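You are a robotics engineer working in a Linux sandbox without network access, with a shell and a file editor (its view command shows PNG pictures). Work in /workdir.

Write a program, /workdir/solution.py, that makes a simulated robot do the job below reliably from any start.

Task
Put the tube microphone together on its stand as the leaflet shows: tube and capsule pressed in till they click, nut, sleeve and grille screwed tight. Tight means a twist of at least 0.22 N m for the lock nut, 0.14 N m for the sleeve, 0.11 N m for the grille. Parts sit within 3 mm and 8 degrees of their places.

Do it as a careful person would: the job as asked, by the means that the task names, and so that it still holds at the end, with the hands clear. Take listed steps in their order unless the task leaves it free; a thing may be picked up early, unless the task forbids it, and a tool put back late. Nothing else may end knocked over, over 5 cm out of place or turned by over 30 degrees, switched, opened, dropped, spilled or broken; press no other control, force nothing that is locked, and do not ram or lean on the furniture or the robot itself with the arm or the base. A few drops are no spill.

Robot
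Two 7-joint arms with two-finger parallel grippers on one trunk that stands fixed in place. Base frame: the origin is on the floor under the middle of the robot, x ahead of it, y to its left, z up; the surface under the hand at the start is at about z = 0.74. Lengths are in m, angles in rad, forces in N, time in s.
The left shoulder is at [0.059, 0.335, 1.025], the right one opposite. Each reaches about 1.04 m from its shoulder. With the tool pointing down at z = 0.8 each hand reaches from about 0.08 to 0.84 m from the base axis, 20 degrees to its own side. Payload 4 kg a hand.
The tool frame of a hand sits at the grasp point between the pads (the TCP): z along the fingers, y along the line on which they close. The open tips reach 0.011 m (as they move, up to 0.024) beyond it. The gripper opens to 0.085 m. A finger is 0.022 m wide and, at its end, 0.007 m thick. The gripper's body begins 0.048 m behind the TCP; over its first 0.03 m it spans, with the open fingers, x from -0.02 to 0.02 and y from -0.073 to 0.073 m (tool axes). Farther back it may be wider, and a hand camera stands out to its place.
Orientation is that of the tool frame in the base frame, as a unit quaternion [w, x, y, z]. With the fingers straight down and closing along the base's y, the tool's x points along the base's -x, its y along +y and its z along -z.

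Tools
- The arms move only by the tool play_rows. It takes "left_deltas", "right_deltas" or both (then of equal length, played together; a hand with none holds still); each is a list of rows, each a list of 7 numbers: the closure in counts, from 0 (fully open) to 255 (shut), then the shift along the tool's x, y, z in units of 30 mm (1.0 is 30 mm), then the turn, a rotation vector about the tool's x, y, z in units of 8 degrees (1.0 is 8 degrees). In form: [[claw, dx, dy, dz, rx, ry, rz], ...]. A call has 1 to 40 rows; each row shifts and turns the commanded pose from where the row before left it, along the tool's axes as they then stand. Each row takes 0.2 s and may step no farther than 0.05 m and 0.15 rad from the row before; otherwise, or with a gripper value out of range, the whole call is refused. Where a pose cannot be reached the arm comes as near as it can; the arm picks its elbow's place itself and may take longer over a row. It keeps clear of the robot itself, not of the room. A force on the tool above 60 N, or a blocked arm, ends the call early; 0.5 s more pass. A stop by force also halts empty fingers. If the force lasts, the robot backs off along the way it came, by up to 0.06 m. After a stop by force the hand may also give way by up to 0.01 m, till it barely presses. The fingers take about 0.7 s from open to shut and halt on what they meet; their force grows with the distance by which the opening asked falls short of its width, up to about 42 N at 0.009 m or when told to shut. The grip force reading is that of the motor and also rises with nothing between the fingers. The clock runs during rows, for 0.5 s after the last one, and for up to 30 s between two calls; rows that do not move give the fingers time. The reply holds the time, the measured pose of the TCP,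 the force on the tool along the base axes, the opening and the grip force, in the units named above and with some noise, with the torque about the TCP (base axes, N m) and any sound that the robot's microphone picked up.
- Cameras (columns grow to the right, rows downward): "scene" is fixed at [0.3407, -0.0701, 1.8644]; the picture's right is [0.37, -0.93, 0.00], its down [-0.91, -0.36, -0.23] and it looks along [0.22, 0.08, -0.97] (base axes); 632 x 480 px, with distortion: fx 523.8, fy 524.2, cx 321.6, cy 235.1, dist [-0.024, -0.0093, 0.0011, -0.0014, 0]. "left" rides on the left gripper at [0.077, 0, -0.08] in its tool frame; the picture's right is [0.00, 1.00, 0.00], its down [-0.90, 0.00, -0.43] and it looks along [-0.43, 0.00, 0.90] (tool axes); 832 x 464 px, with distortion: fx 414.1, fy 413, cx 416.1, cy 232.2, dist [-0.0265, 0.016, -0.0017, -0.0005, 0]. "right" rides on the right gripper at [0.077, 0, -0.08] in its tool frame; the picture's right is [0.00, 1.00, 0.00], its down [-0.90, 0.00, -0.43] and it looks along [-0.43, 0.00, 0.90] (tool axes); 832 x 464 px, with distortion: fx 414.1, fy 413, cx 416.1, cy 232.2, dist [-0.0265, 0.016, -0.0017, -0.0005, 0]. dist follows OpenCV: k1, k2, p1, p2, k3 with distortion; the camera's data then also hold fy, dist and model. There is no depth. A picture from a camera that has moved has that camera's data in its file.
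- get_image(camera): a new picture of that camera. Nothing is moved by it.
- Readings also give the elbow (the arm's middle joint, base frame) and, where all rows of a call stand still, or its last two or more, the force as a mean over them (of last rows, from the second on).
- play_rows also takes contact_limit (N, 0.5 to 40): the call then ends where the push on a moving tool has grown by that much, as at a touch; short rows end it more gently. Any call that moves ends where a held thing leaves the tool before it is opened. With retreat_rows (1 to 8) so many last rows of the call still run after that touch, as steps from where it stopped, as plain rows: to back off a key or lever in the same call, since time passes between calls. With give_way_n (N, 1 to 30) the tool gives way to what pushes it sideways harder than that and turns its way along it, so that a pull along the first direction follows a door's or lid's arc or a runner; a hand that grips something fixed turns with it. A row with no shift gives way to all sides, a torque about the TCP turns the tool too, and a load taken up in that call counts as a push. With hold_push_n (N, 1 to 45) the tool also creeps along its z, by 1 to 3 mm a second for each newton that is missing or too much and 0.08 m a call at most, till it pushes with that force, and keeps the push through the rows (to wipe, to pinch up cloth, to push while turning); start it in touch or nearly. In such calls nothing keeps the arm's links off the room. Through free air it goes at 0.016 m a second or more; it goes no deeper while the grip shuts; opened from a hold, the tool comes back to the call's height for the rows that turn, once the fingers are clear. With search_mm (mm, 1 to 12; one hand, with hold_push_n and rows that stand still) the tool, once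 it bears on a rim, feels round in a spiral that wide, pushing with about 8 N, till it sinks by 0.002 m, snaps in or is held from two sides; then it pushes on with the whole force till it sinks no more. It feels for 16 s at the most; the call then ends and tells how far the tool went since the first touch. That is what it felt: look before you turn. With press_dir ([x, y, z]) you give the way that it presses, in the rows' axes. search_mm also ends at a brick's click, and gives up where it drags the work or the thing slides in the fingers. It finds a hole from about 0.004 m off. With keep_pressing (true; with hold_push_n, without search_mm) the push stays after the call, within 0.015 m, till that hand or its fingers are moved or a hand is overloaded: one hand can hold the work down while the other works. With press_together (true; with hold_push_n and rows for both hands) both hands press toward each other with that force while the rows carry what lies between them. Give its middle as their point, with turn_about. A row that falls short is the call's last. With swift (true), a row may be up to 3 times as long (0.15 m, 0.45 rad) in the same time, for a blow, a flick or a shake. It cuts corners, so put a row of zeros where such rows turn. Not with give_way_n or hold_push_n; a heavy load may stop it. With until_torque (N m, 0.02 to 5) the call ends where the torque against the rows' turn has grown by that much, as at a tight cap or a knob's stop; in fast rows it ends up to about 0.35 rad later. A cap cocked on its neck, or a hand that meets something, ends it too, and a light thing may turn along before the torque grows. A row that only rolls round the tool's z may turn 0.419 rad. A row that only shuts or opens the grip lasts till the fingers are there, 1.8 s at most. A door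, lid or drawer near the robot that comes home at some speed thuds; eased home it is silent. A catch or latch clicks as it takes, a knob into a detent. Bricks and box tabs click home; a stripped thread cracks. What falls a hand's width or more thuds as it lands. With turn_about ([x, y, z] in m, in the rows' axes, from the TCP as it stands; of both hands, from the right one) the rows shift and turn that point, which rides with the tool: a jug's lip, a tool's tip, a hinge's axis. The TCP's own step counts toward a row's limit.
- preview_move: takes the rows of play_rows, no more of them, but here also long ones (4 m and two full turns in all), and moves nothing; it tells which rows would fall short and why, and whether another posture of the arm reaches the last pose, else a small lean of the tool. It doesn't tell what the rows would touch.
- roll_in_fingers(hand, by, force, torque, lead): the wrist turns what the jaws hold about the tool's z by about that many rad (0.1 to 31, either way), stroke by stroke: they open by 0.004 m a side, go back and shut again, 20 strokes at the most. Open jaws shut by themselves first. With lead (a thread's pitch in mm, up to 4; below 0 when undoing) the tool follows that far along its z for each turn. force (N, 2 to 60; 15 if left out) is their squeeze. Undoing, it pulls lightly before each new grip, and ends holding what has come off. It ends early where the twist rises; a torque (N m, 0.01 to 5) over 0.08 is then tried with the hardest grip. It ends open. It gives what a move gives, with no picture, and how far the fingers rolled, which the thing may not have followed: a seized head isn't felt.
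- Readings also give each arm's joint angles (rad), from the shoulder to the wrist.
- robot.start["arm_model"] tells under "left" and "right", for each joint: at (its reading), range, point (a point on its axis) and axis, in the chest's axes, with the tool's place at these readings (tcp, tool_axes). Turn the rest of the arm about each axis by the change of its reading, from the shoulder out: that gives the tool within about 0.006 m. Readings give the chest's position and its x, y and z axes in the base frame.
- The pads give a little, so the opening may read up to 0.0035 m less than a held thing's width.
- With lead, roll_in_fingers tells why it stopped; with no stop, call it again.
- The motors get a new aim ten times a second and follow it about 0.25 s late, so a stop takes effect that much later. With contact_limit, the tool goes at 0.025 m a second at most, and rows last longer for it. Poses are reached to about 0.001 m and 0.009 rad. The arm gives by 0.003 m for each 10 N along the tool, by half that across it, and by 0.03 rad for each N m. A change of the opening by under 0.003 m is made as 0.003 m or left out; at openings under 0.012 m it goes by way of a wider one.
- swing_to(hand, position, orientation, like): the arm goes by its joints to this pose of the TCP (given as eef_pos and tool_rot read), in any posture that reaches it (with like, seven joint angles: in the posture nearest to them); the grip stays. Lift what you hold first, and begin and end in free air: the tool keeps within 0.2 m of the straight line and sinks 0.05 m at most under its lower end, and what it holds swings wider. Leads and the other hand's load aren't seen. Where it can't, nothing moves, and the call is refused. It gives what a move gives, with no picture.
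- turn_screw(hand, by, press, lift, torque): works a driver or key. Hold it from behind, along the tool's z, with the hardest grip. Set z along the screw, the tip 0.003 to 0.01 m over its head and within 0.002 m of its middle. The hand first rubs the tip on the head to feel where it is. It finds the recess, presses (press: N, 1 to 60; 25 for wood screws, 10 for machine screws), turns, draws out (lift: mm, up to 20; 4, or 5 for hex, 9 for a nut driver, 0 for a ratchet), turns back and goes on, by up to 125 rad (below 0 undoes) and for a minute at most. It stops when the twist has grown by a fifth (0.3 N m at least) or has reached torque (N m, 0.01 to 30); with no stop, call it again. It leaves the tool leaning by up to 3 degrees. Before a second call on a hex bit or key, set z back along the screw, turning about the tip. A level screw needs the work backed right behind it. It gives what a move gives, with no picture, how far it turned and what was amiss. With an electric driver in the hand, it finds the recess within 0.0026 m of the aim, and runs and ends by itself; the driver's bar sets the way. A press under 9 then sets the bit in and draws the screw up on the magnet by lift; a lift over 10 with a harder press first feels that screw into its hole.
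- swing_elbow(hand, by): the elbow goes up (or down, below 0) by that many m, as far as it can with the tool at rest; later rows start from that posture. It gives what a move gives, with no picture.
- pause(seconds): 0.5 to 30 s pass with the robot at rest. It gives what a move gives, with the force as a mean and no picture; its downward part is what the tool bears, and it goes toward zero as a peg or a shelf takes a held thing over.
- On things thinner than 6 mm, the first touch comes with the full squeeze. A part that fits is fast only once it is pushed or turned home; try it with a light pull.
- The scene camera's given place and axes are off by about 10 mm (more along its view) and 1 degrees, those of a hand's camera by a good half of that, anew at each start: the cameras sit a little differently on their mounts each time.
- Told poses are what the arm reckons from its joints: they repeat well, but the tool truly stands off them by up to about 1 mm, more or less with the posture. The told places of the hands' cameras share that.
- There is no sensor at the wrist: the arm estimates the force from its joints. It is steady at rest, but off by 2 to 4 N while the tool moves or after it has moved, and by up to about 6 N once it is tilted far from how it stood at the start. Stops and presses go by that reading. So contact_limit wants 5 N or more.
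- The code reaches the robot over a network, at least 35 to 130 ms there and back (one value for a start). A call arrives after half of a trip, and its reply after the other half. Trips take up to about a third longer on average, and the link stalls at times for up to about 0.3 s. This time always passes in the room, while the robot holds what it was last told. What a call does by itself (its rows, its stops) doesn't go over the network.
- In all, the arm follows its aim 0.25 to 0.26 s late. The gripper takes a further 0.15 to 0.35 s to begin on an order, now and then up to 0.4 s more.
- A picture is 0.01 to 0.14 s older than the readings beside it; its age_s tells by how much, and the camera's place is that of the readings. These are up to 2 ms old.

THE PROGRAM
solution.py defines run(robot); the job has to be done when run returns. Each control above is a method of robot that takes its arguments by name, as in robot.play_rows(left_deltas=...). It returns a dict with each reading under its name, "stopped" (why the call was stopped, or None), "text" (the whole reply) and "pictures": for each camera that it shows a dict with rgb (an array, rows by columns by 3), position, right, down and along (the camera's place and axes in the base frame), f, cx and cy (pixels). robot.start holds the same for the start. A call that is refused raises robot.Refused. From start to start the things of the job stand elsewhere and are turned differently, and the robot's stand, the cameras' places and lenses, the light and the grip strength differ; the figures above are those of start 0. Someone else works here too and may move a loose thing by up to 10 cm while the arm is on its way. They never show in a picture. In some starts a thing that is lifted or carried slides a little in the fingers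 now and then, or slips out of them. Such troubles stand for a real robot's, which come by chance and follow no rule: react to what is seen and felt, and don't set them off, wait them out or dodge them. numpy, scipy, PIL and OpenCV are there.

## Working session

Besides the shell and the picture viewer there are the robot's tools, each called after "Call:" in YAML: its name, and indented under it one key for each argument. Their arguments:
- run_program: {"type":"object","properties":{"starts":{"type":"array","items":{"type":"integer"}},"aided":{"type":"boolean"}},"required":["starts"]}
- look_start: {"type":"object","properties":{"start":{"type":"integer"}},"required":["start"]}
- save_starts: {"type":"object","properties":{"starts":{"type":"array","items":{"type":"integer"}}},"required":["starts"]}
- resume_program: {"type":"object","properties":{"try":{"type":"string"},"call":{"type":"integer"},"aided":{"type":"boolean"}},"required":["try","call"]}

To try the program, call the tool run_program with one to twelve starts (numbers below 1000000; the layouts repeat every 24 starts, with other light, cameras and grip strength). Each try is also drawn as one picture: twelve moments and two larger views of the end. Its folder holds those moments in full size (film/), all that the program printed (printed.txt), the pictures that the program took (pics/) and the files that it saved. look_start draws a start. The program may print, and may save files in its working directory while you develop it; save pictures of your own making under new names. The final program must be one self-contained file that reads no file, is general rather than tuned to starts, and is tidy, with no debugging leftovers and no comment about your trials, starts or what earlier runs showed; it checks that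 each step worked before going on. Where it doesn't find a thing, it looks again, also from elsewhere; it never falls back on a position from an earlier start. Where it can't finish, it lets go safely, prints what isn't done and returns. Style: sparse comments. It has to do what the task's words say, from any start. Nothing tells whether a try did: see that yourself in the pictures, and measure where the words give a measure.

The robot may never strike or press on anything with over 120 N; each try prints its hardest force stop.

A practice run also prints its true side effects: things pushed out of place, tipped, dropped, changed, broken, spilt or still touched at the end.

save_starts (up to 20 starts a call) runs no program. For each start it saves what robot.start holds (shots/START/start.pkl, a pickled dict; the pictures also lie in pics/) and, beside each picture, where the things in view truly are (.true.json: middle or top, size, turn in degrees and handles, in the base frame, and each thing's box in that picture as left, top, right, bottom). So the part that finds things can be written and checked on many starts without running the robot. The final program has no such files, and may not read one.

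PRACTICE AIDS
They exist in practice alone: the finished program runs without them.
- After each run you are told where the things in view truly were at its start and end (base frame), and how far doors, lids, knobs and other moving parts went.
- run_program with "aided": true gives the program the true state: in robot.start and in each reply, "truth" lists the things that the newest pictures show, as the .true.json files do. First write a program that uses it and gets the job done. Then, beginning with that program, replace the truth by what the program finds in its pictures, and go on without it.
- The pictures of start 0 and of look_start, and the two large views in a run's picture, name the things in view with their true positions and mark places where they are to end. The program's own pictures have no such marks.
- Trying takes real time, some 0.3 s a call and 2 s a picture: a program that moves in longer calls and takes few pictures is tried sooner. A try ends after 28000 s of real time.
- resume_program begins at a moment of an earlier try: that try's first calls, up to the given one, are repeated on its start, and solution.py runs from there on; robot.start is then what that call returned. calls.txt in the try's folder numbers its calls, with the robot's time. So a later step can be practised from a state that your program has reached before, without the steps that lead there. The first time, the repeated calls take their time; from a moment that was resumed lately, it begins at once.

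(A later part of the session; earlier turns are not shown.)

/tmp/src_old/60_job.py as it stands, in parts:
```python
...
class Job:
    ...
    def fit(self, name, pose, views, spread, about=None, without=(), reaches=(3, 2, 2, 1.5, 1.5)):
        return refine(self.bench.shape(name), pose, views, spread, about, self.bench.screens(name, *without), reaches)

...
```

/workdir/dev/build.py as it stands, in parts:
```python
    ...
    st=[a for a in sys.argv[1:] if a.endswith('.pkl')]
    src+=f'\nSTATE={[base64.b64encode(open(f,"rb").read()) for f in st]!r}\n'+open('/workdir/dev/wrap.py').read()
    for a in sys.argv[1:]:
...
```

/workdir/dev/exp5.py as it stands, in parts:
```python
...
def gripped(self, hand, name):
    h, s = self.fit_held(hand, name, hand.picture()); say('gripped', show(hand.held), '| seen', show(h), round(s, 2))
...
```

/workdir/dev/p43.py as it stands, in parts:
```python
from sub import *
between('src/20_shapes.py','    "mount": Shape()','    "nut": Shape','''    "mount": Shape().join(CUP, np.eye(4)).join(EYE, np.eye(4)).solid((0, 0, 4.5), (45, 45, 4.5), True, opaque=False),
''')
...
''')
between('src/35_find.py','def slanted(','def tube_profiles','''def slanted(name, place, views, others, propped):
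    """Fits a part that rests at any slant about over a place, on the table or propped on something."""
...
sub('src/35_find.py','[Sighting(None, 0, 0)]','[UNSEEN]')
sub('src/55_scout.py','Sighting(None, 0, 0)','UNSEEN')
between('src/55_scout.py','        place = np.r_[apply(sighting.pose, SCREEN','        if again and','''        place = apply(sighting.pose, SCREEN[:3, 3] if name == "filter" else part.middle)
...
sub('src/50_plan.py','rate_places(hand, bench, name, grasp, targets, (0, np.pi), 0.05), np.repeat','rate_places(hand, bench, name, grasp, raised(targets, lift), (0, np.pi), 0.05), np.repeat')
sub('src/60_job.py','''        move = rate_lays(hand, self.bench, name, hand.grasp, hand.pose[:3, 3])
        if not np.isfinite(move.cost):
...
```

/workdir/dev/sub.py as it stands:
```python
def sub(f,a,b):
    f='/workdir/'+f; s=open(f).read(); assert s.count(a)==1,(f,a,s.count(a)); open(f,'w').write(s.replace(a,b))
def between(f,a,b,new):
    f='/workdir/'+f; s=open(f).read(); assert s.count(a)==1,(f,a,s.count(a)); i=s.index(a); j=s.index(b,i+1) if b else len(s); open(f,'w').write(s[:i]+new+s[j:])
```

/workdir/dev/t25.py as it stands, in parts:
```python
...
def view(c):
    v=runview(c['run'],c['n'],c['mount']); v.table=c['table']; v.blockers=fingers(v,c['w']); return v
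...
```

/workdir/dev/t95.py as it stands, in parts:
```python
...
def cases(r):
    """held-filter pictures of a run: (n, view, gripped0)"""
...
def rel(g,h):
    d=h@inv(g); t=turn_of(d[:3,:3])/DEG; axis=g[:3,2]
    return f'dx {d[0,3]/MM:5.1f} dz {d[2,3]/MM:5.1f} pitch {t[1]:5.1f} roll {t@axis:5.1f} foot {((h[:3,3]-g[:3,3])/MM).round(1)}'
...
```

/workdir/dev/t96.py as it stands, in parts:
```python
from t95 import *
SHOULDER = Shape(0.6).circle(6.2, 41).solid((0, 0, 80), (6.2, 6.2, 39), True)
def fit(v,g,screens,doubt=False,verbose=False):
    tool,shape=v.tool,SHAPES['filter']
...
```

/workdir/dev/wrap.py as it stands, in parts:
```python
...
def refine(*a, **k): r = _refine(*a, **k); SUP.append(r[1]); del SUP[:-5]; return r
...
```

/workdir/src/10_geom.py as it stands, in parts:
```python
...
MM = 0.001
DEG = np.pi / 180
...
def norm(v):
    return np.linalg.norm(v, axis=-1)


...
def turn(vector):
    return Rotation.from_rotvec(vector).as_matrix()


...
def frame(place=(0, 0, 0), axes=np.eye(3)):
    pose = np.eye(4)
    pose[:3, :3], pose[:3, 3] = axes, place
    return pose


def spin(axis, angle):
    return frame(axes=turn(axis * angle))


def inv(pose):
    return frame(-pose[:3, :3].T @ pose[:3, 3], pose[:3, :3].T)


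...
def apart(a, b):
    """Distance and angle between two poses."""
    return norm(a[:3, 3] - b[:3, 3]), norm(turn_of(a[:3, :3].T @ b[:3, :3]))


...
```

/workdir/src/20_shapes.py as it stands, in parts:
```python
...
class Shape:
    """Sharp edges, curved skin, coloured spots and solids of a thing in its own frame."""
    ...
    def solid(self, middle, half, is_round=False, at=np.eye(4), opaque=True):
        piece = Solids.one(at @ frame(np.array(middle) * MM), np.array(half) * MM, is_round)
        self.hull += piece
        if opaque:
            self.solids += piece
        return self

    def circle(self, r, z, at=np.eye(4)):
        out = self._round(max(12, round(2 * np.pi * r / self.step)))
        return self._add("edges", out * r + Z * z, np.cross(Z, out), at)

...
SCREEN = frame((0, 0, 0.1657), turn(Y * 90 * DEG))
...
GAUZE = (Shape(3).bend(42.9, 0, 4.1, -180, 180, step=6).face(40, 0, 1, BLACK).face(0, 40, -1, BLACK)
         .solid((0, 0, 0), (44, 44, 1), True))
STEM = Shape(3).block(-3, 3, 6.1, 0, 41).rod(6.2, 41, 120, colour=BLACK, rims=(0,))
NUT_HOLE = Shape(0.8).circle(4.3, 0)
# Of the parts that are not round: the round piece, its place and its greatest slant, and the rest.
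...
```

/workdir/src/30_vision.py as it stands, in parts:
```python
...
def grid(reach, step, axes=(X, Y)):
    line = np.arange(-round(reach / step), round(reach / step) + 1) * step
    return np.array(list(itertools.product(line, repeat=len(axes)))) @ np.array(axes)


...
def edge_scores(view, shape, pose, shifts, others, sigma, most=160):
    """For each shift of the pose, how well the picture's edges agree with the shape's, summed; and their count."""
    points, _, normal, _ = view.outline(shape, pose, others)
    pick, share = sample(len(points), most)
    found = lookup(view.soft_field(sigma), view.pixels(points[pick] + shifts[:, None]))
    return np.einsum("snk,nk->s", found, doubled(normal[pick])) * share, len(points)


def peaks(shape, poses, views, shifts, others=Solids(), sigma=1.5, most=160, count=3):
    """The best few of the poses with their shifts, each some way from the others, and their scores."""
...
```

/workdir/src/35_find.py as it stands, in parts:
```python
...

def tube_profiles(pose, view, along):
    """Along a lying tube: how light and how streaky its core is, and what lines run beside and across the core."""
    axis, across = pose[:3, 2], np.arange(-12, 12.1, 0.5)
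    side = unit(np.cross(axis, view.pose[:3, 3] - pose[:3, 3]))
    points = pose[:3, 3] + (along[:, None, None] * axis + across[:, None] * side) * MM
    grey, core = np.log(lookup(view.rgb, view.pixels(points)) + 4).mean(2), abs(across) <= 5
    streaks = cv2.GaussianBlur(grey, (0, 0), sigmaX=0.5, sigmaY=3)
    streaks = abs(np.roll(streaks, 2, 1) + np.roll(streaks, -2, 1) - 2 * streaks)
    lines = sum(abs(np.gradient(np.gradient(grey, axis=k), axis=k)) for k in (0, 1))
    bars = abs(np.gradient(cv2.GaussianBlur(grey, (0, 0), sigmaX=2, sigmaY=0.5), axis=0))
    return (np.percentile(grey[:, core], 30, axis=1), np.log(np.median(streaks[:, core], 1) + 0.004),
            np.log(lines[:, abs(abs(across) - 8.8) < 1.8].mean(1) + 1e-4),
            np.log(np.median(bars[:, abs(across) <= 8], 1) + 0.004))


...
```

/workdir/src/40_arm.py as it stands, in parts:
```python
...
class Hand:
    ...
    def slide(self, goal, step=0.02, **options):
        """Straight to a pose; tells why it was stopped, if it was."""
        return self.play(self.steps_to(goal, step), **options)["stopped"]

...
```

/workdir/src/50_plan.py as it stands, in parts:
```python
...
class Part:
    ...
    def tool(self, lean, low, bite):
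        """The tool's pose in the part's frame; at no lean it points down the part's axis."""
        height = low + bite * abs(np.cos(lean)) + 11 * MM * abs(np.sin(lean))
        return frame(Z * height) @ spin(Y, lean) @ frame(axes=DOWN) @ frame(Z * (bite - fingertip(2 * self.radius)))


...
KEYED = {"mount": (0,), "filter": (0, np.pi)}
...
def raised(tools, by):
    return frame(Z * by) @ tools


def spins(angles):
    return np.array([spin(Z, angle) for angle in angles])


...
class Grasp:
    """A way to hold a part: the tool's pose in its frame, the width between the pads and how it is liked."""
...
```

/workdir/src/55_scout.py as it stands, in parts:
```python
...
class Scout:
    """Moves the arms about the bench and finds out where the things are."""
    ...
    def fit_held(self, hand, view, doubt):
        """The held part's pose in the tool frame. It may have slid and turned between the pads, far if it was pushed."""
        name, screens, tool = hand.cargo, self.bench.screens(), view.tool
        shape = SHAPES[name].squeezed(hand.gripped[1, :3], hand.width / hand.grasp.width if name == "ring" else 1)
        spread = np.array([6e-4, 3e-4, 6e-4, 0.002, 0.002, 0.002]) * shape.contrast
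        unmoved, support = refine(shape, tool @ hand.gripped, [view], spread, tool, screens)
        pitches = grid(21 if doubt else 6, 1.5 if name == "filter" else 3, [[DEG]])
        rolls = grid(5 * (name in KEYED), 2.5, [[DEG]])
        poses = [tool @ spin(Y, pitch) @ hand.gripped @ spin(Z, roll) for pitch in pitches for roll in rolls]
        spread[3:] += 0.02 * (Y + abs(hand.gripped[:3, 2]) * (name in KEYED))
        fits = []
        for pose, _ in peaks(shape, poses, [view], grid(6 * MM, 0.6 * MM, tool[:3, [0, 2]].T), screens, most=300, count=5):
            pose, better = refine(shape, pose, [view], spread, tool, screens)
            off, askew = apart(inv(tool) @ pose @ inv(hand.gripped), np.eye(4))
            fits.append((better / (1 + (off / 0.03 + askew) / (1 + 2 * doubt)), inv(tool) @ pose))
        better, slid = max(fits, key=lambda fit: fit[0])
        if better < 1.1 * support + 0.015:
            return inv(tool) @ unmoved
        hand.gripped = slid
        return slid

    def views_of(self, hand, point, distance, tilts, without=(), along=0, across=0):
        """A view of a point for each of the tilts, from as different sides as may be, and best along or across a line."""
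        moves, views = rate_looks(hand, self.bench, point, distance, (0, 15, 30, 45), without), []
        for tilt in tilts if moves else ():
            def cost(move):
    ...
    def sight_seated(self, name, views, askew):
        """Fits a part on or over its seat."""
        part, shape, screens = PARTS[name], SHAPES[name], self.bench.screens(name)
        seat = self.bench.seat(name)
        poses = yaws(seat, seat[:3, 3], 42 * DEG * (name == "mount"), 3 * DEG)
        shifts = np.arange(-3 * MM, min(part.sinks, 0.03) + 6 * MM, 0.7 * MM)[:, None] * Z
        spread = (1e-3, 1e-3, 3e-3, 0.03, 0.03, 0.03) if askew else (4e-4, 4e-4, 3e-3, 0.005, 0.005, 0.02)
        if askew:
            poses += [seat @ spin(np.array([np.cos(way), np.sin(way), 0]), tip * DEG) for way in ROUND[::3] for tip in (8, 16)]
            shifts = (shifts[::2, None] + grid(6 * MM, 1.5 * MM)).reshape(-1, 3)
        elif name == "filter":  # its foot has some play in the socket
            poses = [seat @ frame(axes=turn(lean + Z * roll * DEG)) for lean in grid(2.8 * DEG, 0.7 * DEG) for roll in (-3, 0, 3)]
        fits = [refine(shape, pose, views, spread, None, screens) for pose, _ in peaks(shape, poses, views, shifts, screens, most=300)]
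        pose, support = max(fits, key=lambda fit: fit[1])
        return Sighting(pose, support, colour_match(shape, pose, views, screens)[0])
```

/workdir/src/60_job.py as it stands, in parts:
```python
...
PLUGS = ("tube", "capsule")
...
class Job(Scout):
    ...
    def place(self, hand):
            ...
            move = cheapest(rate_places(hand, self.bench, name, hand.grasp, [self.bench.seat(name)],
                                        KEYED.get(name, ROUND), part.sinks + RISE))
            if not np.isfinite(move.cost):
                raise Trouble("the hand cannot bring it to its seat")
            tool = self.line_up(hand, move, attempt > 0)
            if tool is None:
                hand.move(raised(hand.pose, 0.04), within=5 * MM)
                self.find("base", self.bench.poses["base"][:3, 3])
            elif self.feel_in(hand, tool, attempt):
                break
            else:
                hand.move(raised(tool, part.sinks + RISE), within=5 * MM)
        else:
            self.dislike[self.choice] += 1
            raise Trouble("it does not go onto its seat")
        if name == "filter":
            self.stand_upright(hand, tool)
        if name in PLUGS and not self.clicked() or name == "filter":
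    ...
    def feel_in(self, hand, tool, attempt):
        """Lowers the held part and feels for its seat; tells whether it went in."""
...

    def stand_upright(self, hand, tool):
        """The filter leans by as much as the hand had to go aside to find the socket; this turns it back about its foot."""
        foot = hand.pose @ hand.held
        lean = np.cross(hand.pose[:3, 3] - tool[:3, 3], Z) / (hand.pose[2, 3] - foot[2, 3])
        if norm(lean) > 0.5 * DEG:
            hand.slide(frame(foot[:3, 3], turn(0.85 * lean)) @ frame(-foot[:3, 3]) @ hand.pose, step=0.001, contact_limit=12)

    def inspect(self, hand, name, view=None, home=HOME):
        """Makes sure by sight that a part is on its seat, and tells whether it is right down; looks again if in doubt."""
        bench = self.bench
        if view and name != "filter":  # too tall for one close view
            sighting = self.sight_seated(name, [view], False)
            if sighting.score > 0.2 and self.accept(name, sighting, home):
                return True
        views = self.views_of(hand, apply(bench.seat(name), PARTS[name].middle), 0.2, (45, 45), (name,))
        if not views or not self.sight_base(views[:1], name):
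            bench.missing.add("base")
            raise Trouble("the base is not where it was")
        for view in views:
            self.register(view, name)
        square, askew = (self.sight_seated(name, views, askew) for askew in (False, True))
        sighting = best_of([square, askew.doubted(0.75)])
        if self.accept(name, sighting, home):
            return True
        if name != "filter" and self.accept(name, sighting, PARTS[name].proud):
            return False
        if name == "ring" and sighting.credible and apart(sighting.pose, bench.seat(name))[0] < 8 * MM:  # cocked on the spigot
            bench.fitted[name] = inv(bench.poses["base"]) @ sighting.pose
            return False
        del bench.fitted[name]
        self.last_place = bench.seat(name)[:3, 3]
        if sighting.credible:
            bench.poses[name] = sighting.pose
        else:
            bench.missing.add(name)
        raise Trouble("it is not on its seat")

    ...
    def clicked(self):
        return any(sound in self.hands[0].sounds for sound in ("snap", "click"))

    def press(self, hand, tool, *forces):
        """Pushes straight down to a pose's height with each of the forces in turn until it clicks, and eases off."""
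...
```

```bash
cd /workdir; python3 - <<'E'
import sys; sys.path.insert(0,'/workdir/dev'); from sub import *
sub('src/20_shapes.py','''NUT_HOLE =''','''SHOULDER = Shape(0.6).circle(6.2, 41).solid((0, 0, 80), (6.2, 6.2, 39), True)
NUT_HOLE =''')
sub('src/35_find.py','''def tube_profiles(''','''def filter_guesses(pose, view, others, likely):
    """Poses of the held filter: its rim tells where the screen is, the stem's shoulder how it has swung about there."""
    rolled, guesses = pose @ spins(grid(7, 0.5, [[DEG]])[:, 0]) @ SCREEN, []
    for screen, _ in peaks(GAUZE, rolled, [view], grid(12 * MM, 0.6 * MM, view.tool[:3, [0, 2]].T), others, 3, 300, 6):
        about = frame(screen[:3, 3], view.tool[:3, :3])
        swung = [about @ spin(Y, angle) @ inv(about) @ screen @ inv(SCREEN) for angle in grid(12, 0.3, [[DEG]])]
        edges = np.array([edge_scores(view, SHOULDER, guess, np.zeros((1, 3)), others, 1.5)[0][0] for guess in swung])
        guesses.append(swung[((3 + np.maximum(edges, 0)) * [*map(likely, swung)]).argmax()])
    return guesses


def tube_profiles(''')
between('src/55_scout.py','''        pitches = grid(21 if doubt''','''        better, slid = max(fits''','''        pitches = grid(21 if doubt else 6, 1.5 if name == "filter" else 3, [[DEG]])
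        rolls = grid(5 * (name in KEYED), 2.5, [[DEG]])
        poses = [tool @ spin(Y, pitch) @ hand.gripped @ spin(Z, roll) for pitch in pitches for roll in rolls]
        spread[3:] += 0.02 * (Y + abs(hand.gripped[:3, 2]) * (name in KEYED))

        def likely(pose):
            off, askew = apart(inv(tool) @ pose @ inv(hand.gripped), np.eye(4))
            return 1 / (1 + (off / 0.03 + askew) / (1 + 2 * doubt))

        def worth(pose, edges):
            return edges + (0.3 * refine(SHOULDER, pose, [view], np.zeros(6), None, screens, (2,))[1] if name == "filter" else 0)

        shifts = grid(6 * MM, 0.6 * MM, tool[:3, [0, 2]].T)
        fits = [refine(shape, pose, [view], spread, tool, screens)
                for pose, _ in peaks(shape, poses, [view], shifts, screens, most=300, count=5)]
        if name == "filter":
            fits += [refine(shape, pose, [view], spread, tool, screens, (5, 4, 3, 2, 1.5, 1.5))
                     for pose in filter_guesses(tool @ hand.gripped, view, screens, likely)]
''')
sub('src/55_scout.py','''        better, slid = max(fits, key=lambda fit: fit[0])
        if better < 1.1 * support + 0.015:''','''        better, slid = max(((worth(*fit) * likely(fit[0]), inv(tool) @ fit[0]) for fit in fits), key=lambda fit: fit[0])
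        if better < 1.1 * worth(unmoved, support) + 0.015:''')
sub('src/60_job.py','''            elif self.feel_in(hand, tool, attempt):
''','''            elif self.feel_in(hand, tool, attempt) and (name != "filter" or self.sink_filter(hand, tool)):
''')
sub('src/60_job.py','''        if name == "filter":
            self.stand_upright(hand, tool)
        if name in PLUGS and not self.clicked() or name == "filter":
            self.press(hand, tool, 25 if name in PLUGS else 20)
''','''        if name in PLUGS and not self.clicked():
            self.press(hand, tool, 25)
''')
between('src/60_job.py','    def stand_upright(','    def inspect(','''    def sink_filter(self, hand, tool):
        """Stands the filter upright and pushes it into its socket; tells whether it went, and else draws it out."""
        foot, height = hand.pose @ hand.held, hand.pose[2, 3]
        lean = np.cross(hand.pose[:3, 3] - tool[:3, 3], Z) / (height - foot[2, 3])  # from going aside to find the socket
        if norm(lean) > 0.5 * DEG:
            hand.slide(frame(foot[:3, 3], turn(0.85 * lean)) @ frame(-foot[:3, 3]) @ hand.pose, step=0.001, contact_limit=12)
        self.press(hand, tool, 20)
        if hand.pose[2, 3] < max(tool[2, 3] + 6.5 * MM, height - 6 * MM):
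            return True
        hand.slide(raised(hand.pose, 0.02), step=0.004, contact_limit=30)
        return False

''')
E
sed -n '/def fit_held/,/def views_of/p' src/55_scout.py; cat dev/sub.py
cd dev; cat > t97.py <<'E'
from t95 import *
class HH: pass
for r in sys.argv[1:]:
    b,C=cases(r); S=Scout.__new__(Scout); S.bench=b; h=None
    for n,v,gg,l in C[:3]:
        if h is None: h=HH(); h.cargo='filter'; h.gripped=g0=gg; h.width=0.0127; h.grasp=Grasp(None,0.012,0,0)
        t0=time.time(); g=S.fit_held(h,v,False)
        print(r,n,l[:46].ljust(46),f'{time.time()-t0:.1f}s',rel(g0,g),'slid' if g is h.gripped else '',flush=True)
E
(python3 t97.py 040_start423 039_start416 038_start410 038_start413 037_start336 040_start414 040_start421 040_start424 > /tmp/e.txt 2>&1 & python3 t97.py 039_start412 039_start415 039_start417 039_start418 038_start402 038_start405 040_start420 040_start422 037_start355 > /tmp/f.txt 2>&1; wait); cat /tmp/e.txt /tmp/f.txt
```

```text
    def fit_held(self, hand, view, doubt):
        """The held part's pose in the tool frame. It may have slid and turned between the pads, far if it was pushed."""
        name, screens, tool = hand.cargo, self.bench.screens(), view.tool
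        shape = SHAPES[name].squeezed(hand.gripped[1, :3], hand.width / hand.grasp.width if name == "ring" else 1)
        spread = np.array([6e-4, 3e-4, 6e-4, 0.002, 0.002, 0.002]) * shape.contrast
        unmoved, support = refine(shape, tool @ hand.gripped, [view], spread, tool, screens)
        pitches = grid(21 if doubt else 6, 1.5 if name == "filter" else 3, [[DEG]])
        rolls = grid(5 * (name in KEYED), 2.5, [[DEG]])
        poses = [tool @ spin(Y, pitch) @ hand.gripped @ spin(Z, roll) for pitch in pitches for roll in rolls]
        spread[3:] += 0.02 * (Y + abs(hand.gripped[:3, 2]) * (name in KEYED))

        def likely(pose):
            off, askew = apart(inv(tool) @ pose @ inv(hand.gripped), np.eye(4))
            return 1 / (1 + (off / 0.03 + askew) / (1 + 2 * doubt))

        def worth(pose, edges):
            return edges + (0.3 * refine(SHOULDER, pose, [view], np.zeros(6), None, screens, (2,))[1] if name == "filter" else 0)

        shifts = grid(6 * MM, 0.6 * MM, tool[:3, [0, 2]].T)
        fits = [refine(shape, pose, [view], spread, tool, screens)
                for pose, _ in peaks(shape, poses, [view], shifts, screens, most=300, count=5)]
        if name == "filter":
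            fits += [refine(shape, pose, [view], spread, tool, screens, (5, 4, 3, 2, 1.5, 1.5))
                     for pose in filter_guesses(tool @ hand.gripped, view, screens, likely)]
        better, slid = max(((worth(*fit) * likely(fit[0]), inv(tool) @ fit[0]) for fit in fits), key=lambda fit: fit[0])
        if better < 1.1 * worth(unmoved, support) + 0.015:
            return inv(tool) @ unmoved
        hand.gripped = slid
        return slid

    def views_of(self, hand, point, distance, tilts, without=(), along=0, across=0):
def sub(f,a,b):
    f='/workdir/'+f; s=open(f).read(); assert s.count(a)==1,(f,a,s.count(a)); open(f,'w').write(s.replace(a,b))
def between(f,a,b,new):
    f='/workdir/'+f; s=open(f).read(); assert s.count(a)==1,(f,a,s.count(a)); i=s.index(a); j=s.index(b,i+1) if b else len(s); open(f,'w').write(s[:i]+new+s[j:])
040_start423 328 slid [-7.9  0.3 -5.7] turned [ 1.9 -5.  -0.5]  1.3s dx   3.7 dz  -2.4 pitch   0.5 roll  -0.5 foot [ 4.   0.1 -1.6] slid
040_start423 331 slid [-0.1 -0.3 -0.3] turned [0.  0.  0.1] sup 1.4s dx   3.8 dz  -2.5 pitch   0.5 roll  -0.5 foot [ 4.1  0.2 -1.7] 
040_start423 333 slid [-2.2  0.9 11. ] turned [-2.6  3.1  0.2]  1.3s dx   2.6 dz  -2.3 pitch   0.4 roll   1.9 foot [ 2.9  0.  -1.7] slid
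039_start416 327 slid [-0.3  0.  -0.3] turned [-0.  0.  0.] sup 1.2s dx   0.4 dz  -1.5 pitch   0.3 roll   0.5 foot [ 0.6  0.1 -1.1] slid
039_start416 330 slid [0.2 0.1 0.2] turned [0. 0. 0.] sup [0.23 1.2s dx   0.3 dz  -2.0 pitch   1.1 roll  -1.5 foot [ 1.   0.1 -0.3] slid
039_start416 332 slid [-0.  0. -0.] turned [-0. -0. -0.] sup [0 1.2s dx   0.3 dz  -2.0 pitch   1.1 roll  -1.5 foot [ 1.   0.1 -0.3] 
038_start410 364 slid [-3.4  0.1 -3.8] turned [ 2.  -3.1 -0.5]  1.0s dx  -2.7 dz   2.5 pitch  -2.8 roll   0.8 foot [-4.4  0.5 -2. ] slid
038_start410 370 slid [-2.7  0.1 -7.1] turned [-0.5 -5.5  0. ]  1.1s dx  -2.2 dz   3.9 pitch  -8.5 roll   0.6 foot [-6.6  0.5 -9.8] slid
038_start410 372 slid [-0. -0.  0.] turned [-0. -0.  0.] sup [0 1.0s dx  -2.2 dz   4.0 pitch  -8.5 roll   0.6 foot [-6.6  0.5 -9.7] 
038_start413 380 slid [-4.2 -0.2 -3.9] turned [-0.5 -3.2  0.3]  1.2s dx   0.4 dz  -0.7 pitch  -2.6 roll  -0.8 foot [-1.4  0.4 -4.8] slid
038_start413 384 slid [-0.1  0.1  0.1] turned [-0.1 -0.  -0. ]  1.1s dx   0.8 dz  -1.0 pitch  -2.6 roll  -0.9 foot [-1.1  0.4 -5.1] 
038_start413 386 slid [ 0. -0. -0.] turned [0. 0. 0.] sup [0.35 1.1s dx   0.7 dz  -1.0 pitch  -2.6 roll  -0.9 foot [-1.2  0.4 -5. ] 
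037_start336 451 slid [-0.5  0.2 -0.1] turned [-0.   0.  -0.1]  1.0s dx  -0.5 dz  -0.3 pitch   0.0 roll  -0.0 foot [-0.4  0.1 -0.2] 
037_start336 453 slid [-0.1 -0.1  0.1] turned [ 0.  0. -0.] sup 1.0s dx  -0.5 dz  -0.4 pitch   0.3 roll   0.3 foot [-0.3  0.2  0. ] slid
037_start336 455 slid [ 0.   0.1 -0. ] turned [ 0. -0. -0.] sup 1.1s dx  -0.5 dz  -0.4 pitch   0.3 roll   0.3 foot [-0.3  0.3  0. ] 
040_start414 489 slid [-1.5  0.1  1.1] turned [-0.1  0.3  0.1]  1.1s dx   0.0 dz  -0.7 pitch   0.4 roll   0.5 foot [ 0.3 -0.1 -0.1] slid
040_start414 492 slid [-0.  -0.   0.1] turned [0. 0. 0.] sup [0 1.1s dx  -0.1 dz  -0.7 pitch   0.4 roll   0.5 foot [ 0.2 -0.2 -0.1] 
040_start414 494 slid [ 0.1  0.1 -0.1] turned [ 0.  0. -0.] sup 1.0s dx  -0.1 dz  -0.7 pitch   0.4 roll   0.5 foot [ 0.2 -0.1 -0.1] 
040_start421 406 slid [ 0.4 -0.4 -1.4] turned [0.4 0.2 0.2] sup 1.0s dx   0.4 dz  -1.5 pitch  -0.0 roll   0.3 foot [ 0.4  0.5 -1.6] slid
040_start421 408 slid [ 0. -0.  0.] turned [0. 0. 0.] sup [0.29 1.0s dx   0.3 dz  -1.5 pitch  -0.0 roll   0.3 foot [ 0.3  0.5 -1.6] 
040_start421 410 slid [-0.  0.  0.] turned [ 0. -0. -0.] sup [0 1.0s dx   0.3 dz  -1.5 pitch  -0.0 roll   0.3 foot [ 0.3  0.5 -1.5] 
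040_start424 358 slid [-0.6 -0.1  0.2] turned [ 0.  0. -0.] sup 1.1s dx  -1.4 dz   0.9 pitch   0.3 roll   0.3 foot [-1.3  0.4  1.4] slid
040_start424 360 slid [ 0.   0.  -0.4] turned [-0.  -0.   0.1]  1.0s dx  -1.3 dz   0.9 pitch   0.3 roll   0.3 foot [-1.1  0.4  1.3] 
040_start424 362 slid [ 0.2 -0.1  0.7] turned [-0.1  0.3  0.1]  1.0s dx  -1.3 dz   0.9 pitch   0.3 roll   0.3 foot [-1.2  0.3  1.3] 
039_start412 330 slid [-1.9  0.   2.2] turned [-2.6  0.   0.7]  1.1s dx  -1.8 dz   1.9 pitch   0.0 roll  -2.8 foot [-1.8  0.2  1.9] slid
039_start412 332 slid [-0.1  0.1  0.1] turned [ 0.  0. -0.] sup 1.1s dx  -1.9 dz   1.9 pitch   0.0 roll  -2.8 foot [-1.9  0.2  1.9] 
039_start412 334 slid [0.  0.1 0. ] turned [ 0.  0. -0.] sup [0 1.1s dx  -1.9 dz   1.9 pitch   0.0 roll  -2.8 foot [-1.9  0.3  1.9] 
039_start415 431 slid [-0.  -0.1 -0.1] turned [0.  0.1 0.1] sup 1.2s dx  -0.4 dz  -0.2 pitch   0.0 roll  -0.1 foot [-0.4 -0.1 -0.2] 
039_start415 433 slid [ 0.1 -0.2  0.6] turned [0.1 0.3 0. ] sup 1.2s dx  -0.4 dz  -0.2 pitch   0.1 roll  -0.1 foot [-0.3  0.  -0.1] 
039_start415 436 slid [-0.  -0.  -0.1] turned [ 0. -0. -0.] sup 1.2s dx  -0.4 dz  -0.3 pitch   0.1 roll  -0.0 foot [-0.3  0.1 -0.2] 
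039_start417 300 slid [ 0.6 -0.2 -0.6] turned [0.3 0.3 0. ] sup 1.0s dx   1.3 dz  -1.1 pitch   0.4 roll   0.4 foot [ 1.8  0.5 -0.5] slid
039_start417 302 slid [ 0.  -0.1 -0.1] turned [ 0. -0.  0.] sup 1.0s dx   1.4 dz  -1.2 pitch   0.4 roll   0.4 foot [ 1.8  0.4 -0.6] 
039_start417 304 slid [ 0.   0.2 -0. ] turned [-0.  -0.  -0.1]  1.0s dx   1.4 dz  -1.2 pitch   0.4 roll   0.4 foot [ 1.8  0.6 -0.6] 
039_start418 373 slid [-0.4  0.2 -0.6] turned [-0.   0.1 -0. ]  1.1s dx  -0.3 dz  -0.1 pitch   0.0 roll  -0.1 foot [-0.3  0.1 -0.1] 
039_start418 378 slid [-0.1 -0.2  0.2] turned [0. 0. 0.] sup [0 1.1s dx  -0.3 dz  -0.1 pitch   0.1 roll  -0.0 foot [-0.2  0.   0. ] 
039_start418 380 slid [-0.   0.2 -0.2] turned [-0.  -0.1 -0.1]  1.1s dx  -0.3 dz  -0.1 pitch   0.0 roll   0.0 foot [-0.3  0.2 -0.1] 
038_start402 304 slid [-0.2 -0.1 -1.5] turned [-0.2 -0.   0. ]  1.1s dx  -0.7 dz  -1.7 pitch   0.1 roll  -0.2 foot [-0.6 -0.  -1.5] slid
038_start402 307 slid [-0.2  0.1  0.1] turned [-0.   0.  -0.1]  1.1s dx  -0.6 dz  -1.7 pitch   0.1 roll  -0.2 foot [-0.6  0.1 -1.6] 
038_start402 309 slid [ 0.1 -0.1 -0.1] turned [-0. -0.  0.] sup 1.2s dx  -0.8 dz  -1.6 pitch   0.1 roll  -0.2 foot [-0.8 -0.  -1.5] 
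038_start405 337 slid [ 0.6  0.  -0.6] turned [-0.   0.1  0.1]  1.1s dx   0.2 dz  -0.9 pitch   0.1 roll  -0.1 foot [ 0.3 -0.  -0.8] 
038_start405 339 slid [ 0.2 -0.1  0.3] turned [-0.1  0.1  0. ]  1.1s dx   0.2 dz  -0.8 pitch   0.1 roll  -0.1 foot [ 0.3 -0.1 -0.7] 
038_start405 341 slid [ 0.1  0.2 -0.1] turned [-0.  -0.  -0.1]  1.2s dx   0.3 dz  -0.9 pitch   0.1 roll  -0.1 foot [ 0.4  0.1 -0.8] 
040_start420 384 slid [-1.  -0.   0.3] turned [-0.1  0.2 -0.1]  1.0s dx  -1.2 dz  -0.3 pitch   0.2 roll   0.1 foot [-1.1  0.   0.1] slid
040_start420 389 slid [ 0. -0. -0.] turned [ 0. -0. -0.] sup [0 1.0s dx  -1.1 dz  -0.4 pitch   0.2 roll   0.1 foot [-1.  0.  0.] 
040_start420 391 slid [-0.  0.  0.] turned [ 0. -0. -0.] sup [0 1.0s dx  -1.1 dz  -0.4 pitch   0.2 roll   0.1 foot [-1.  0.  0.] 
040_start422 405 slid [-0.1  0.1 -0.1] turned [-0.1 -0.7  0.1]  1.1s dx   0.9 dz   0.6 pitch  -1.0 roll   0.1 foot [ 0.3  0.3 -0.9] slid
040_start422 407 slid [-0.  -0.  -0.1] turned [ 0. -0. -0.] sup 1.0s dx   0.8 dz   0.7 pitch  -1.0 roll   0.2 foot [ 0.1  0.3 -0.9] 
040_start422 413 slid [ 0.1 -0.  -0. ] turned [-0.  0.  0.] sup 1.1s dx   0.8 dz   0.6 pitch  -1.0 roll   0.1 foot [ 0.2  0.3 -0.9] 
037_start355 313 slid [-0.7  0.5 -0.2] turned [-0.   0.2 -0.3]  1.0s dx  -1.0 dz  -0.4 pitch   0.2 roll   0.3 foot [-0.9  0.3 -0.2] slid
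037_start355 315 slid [ 0.  -0.  -0.3] turned [ 3.   0.1 -0.9]  1.0s dx  -0.9 dz  -1.0 pitch   0.2 roll   3.6 foot [-0.7  0.4 -0.7] slid
037_start355 317 slid [ 0.1  0.  -0.1] turned [ 0. -0. -0.] sup 0.9s dx  -0.9 dz  -0.9 pitch   0.2 roll   3.5 foot [-0.8  0.3 -0.6] 
```

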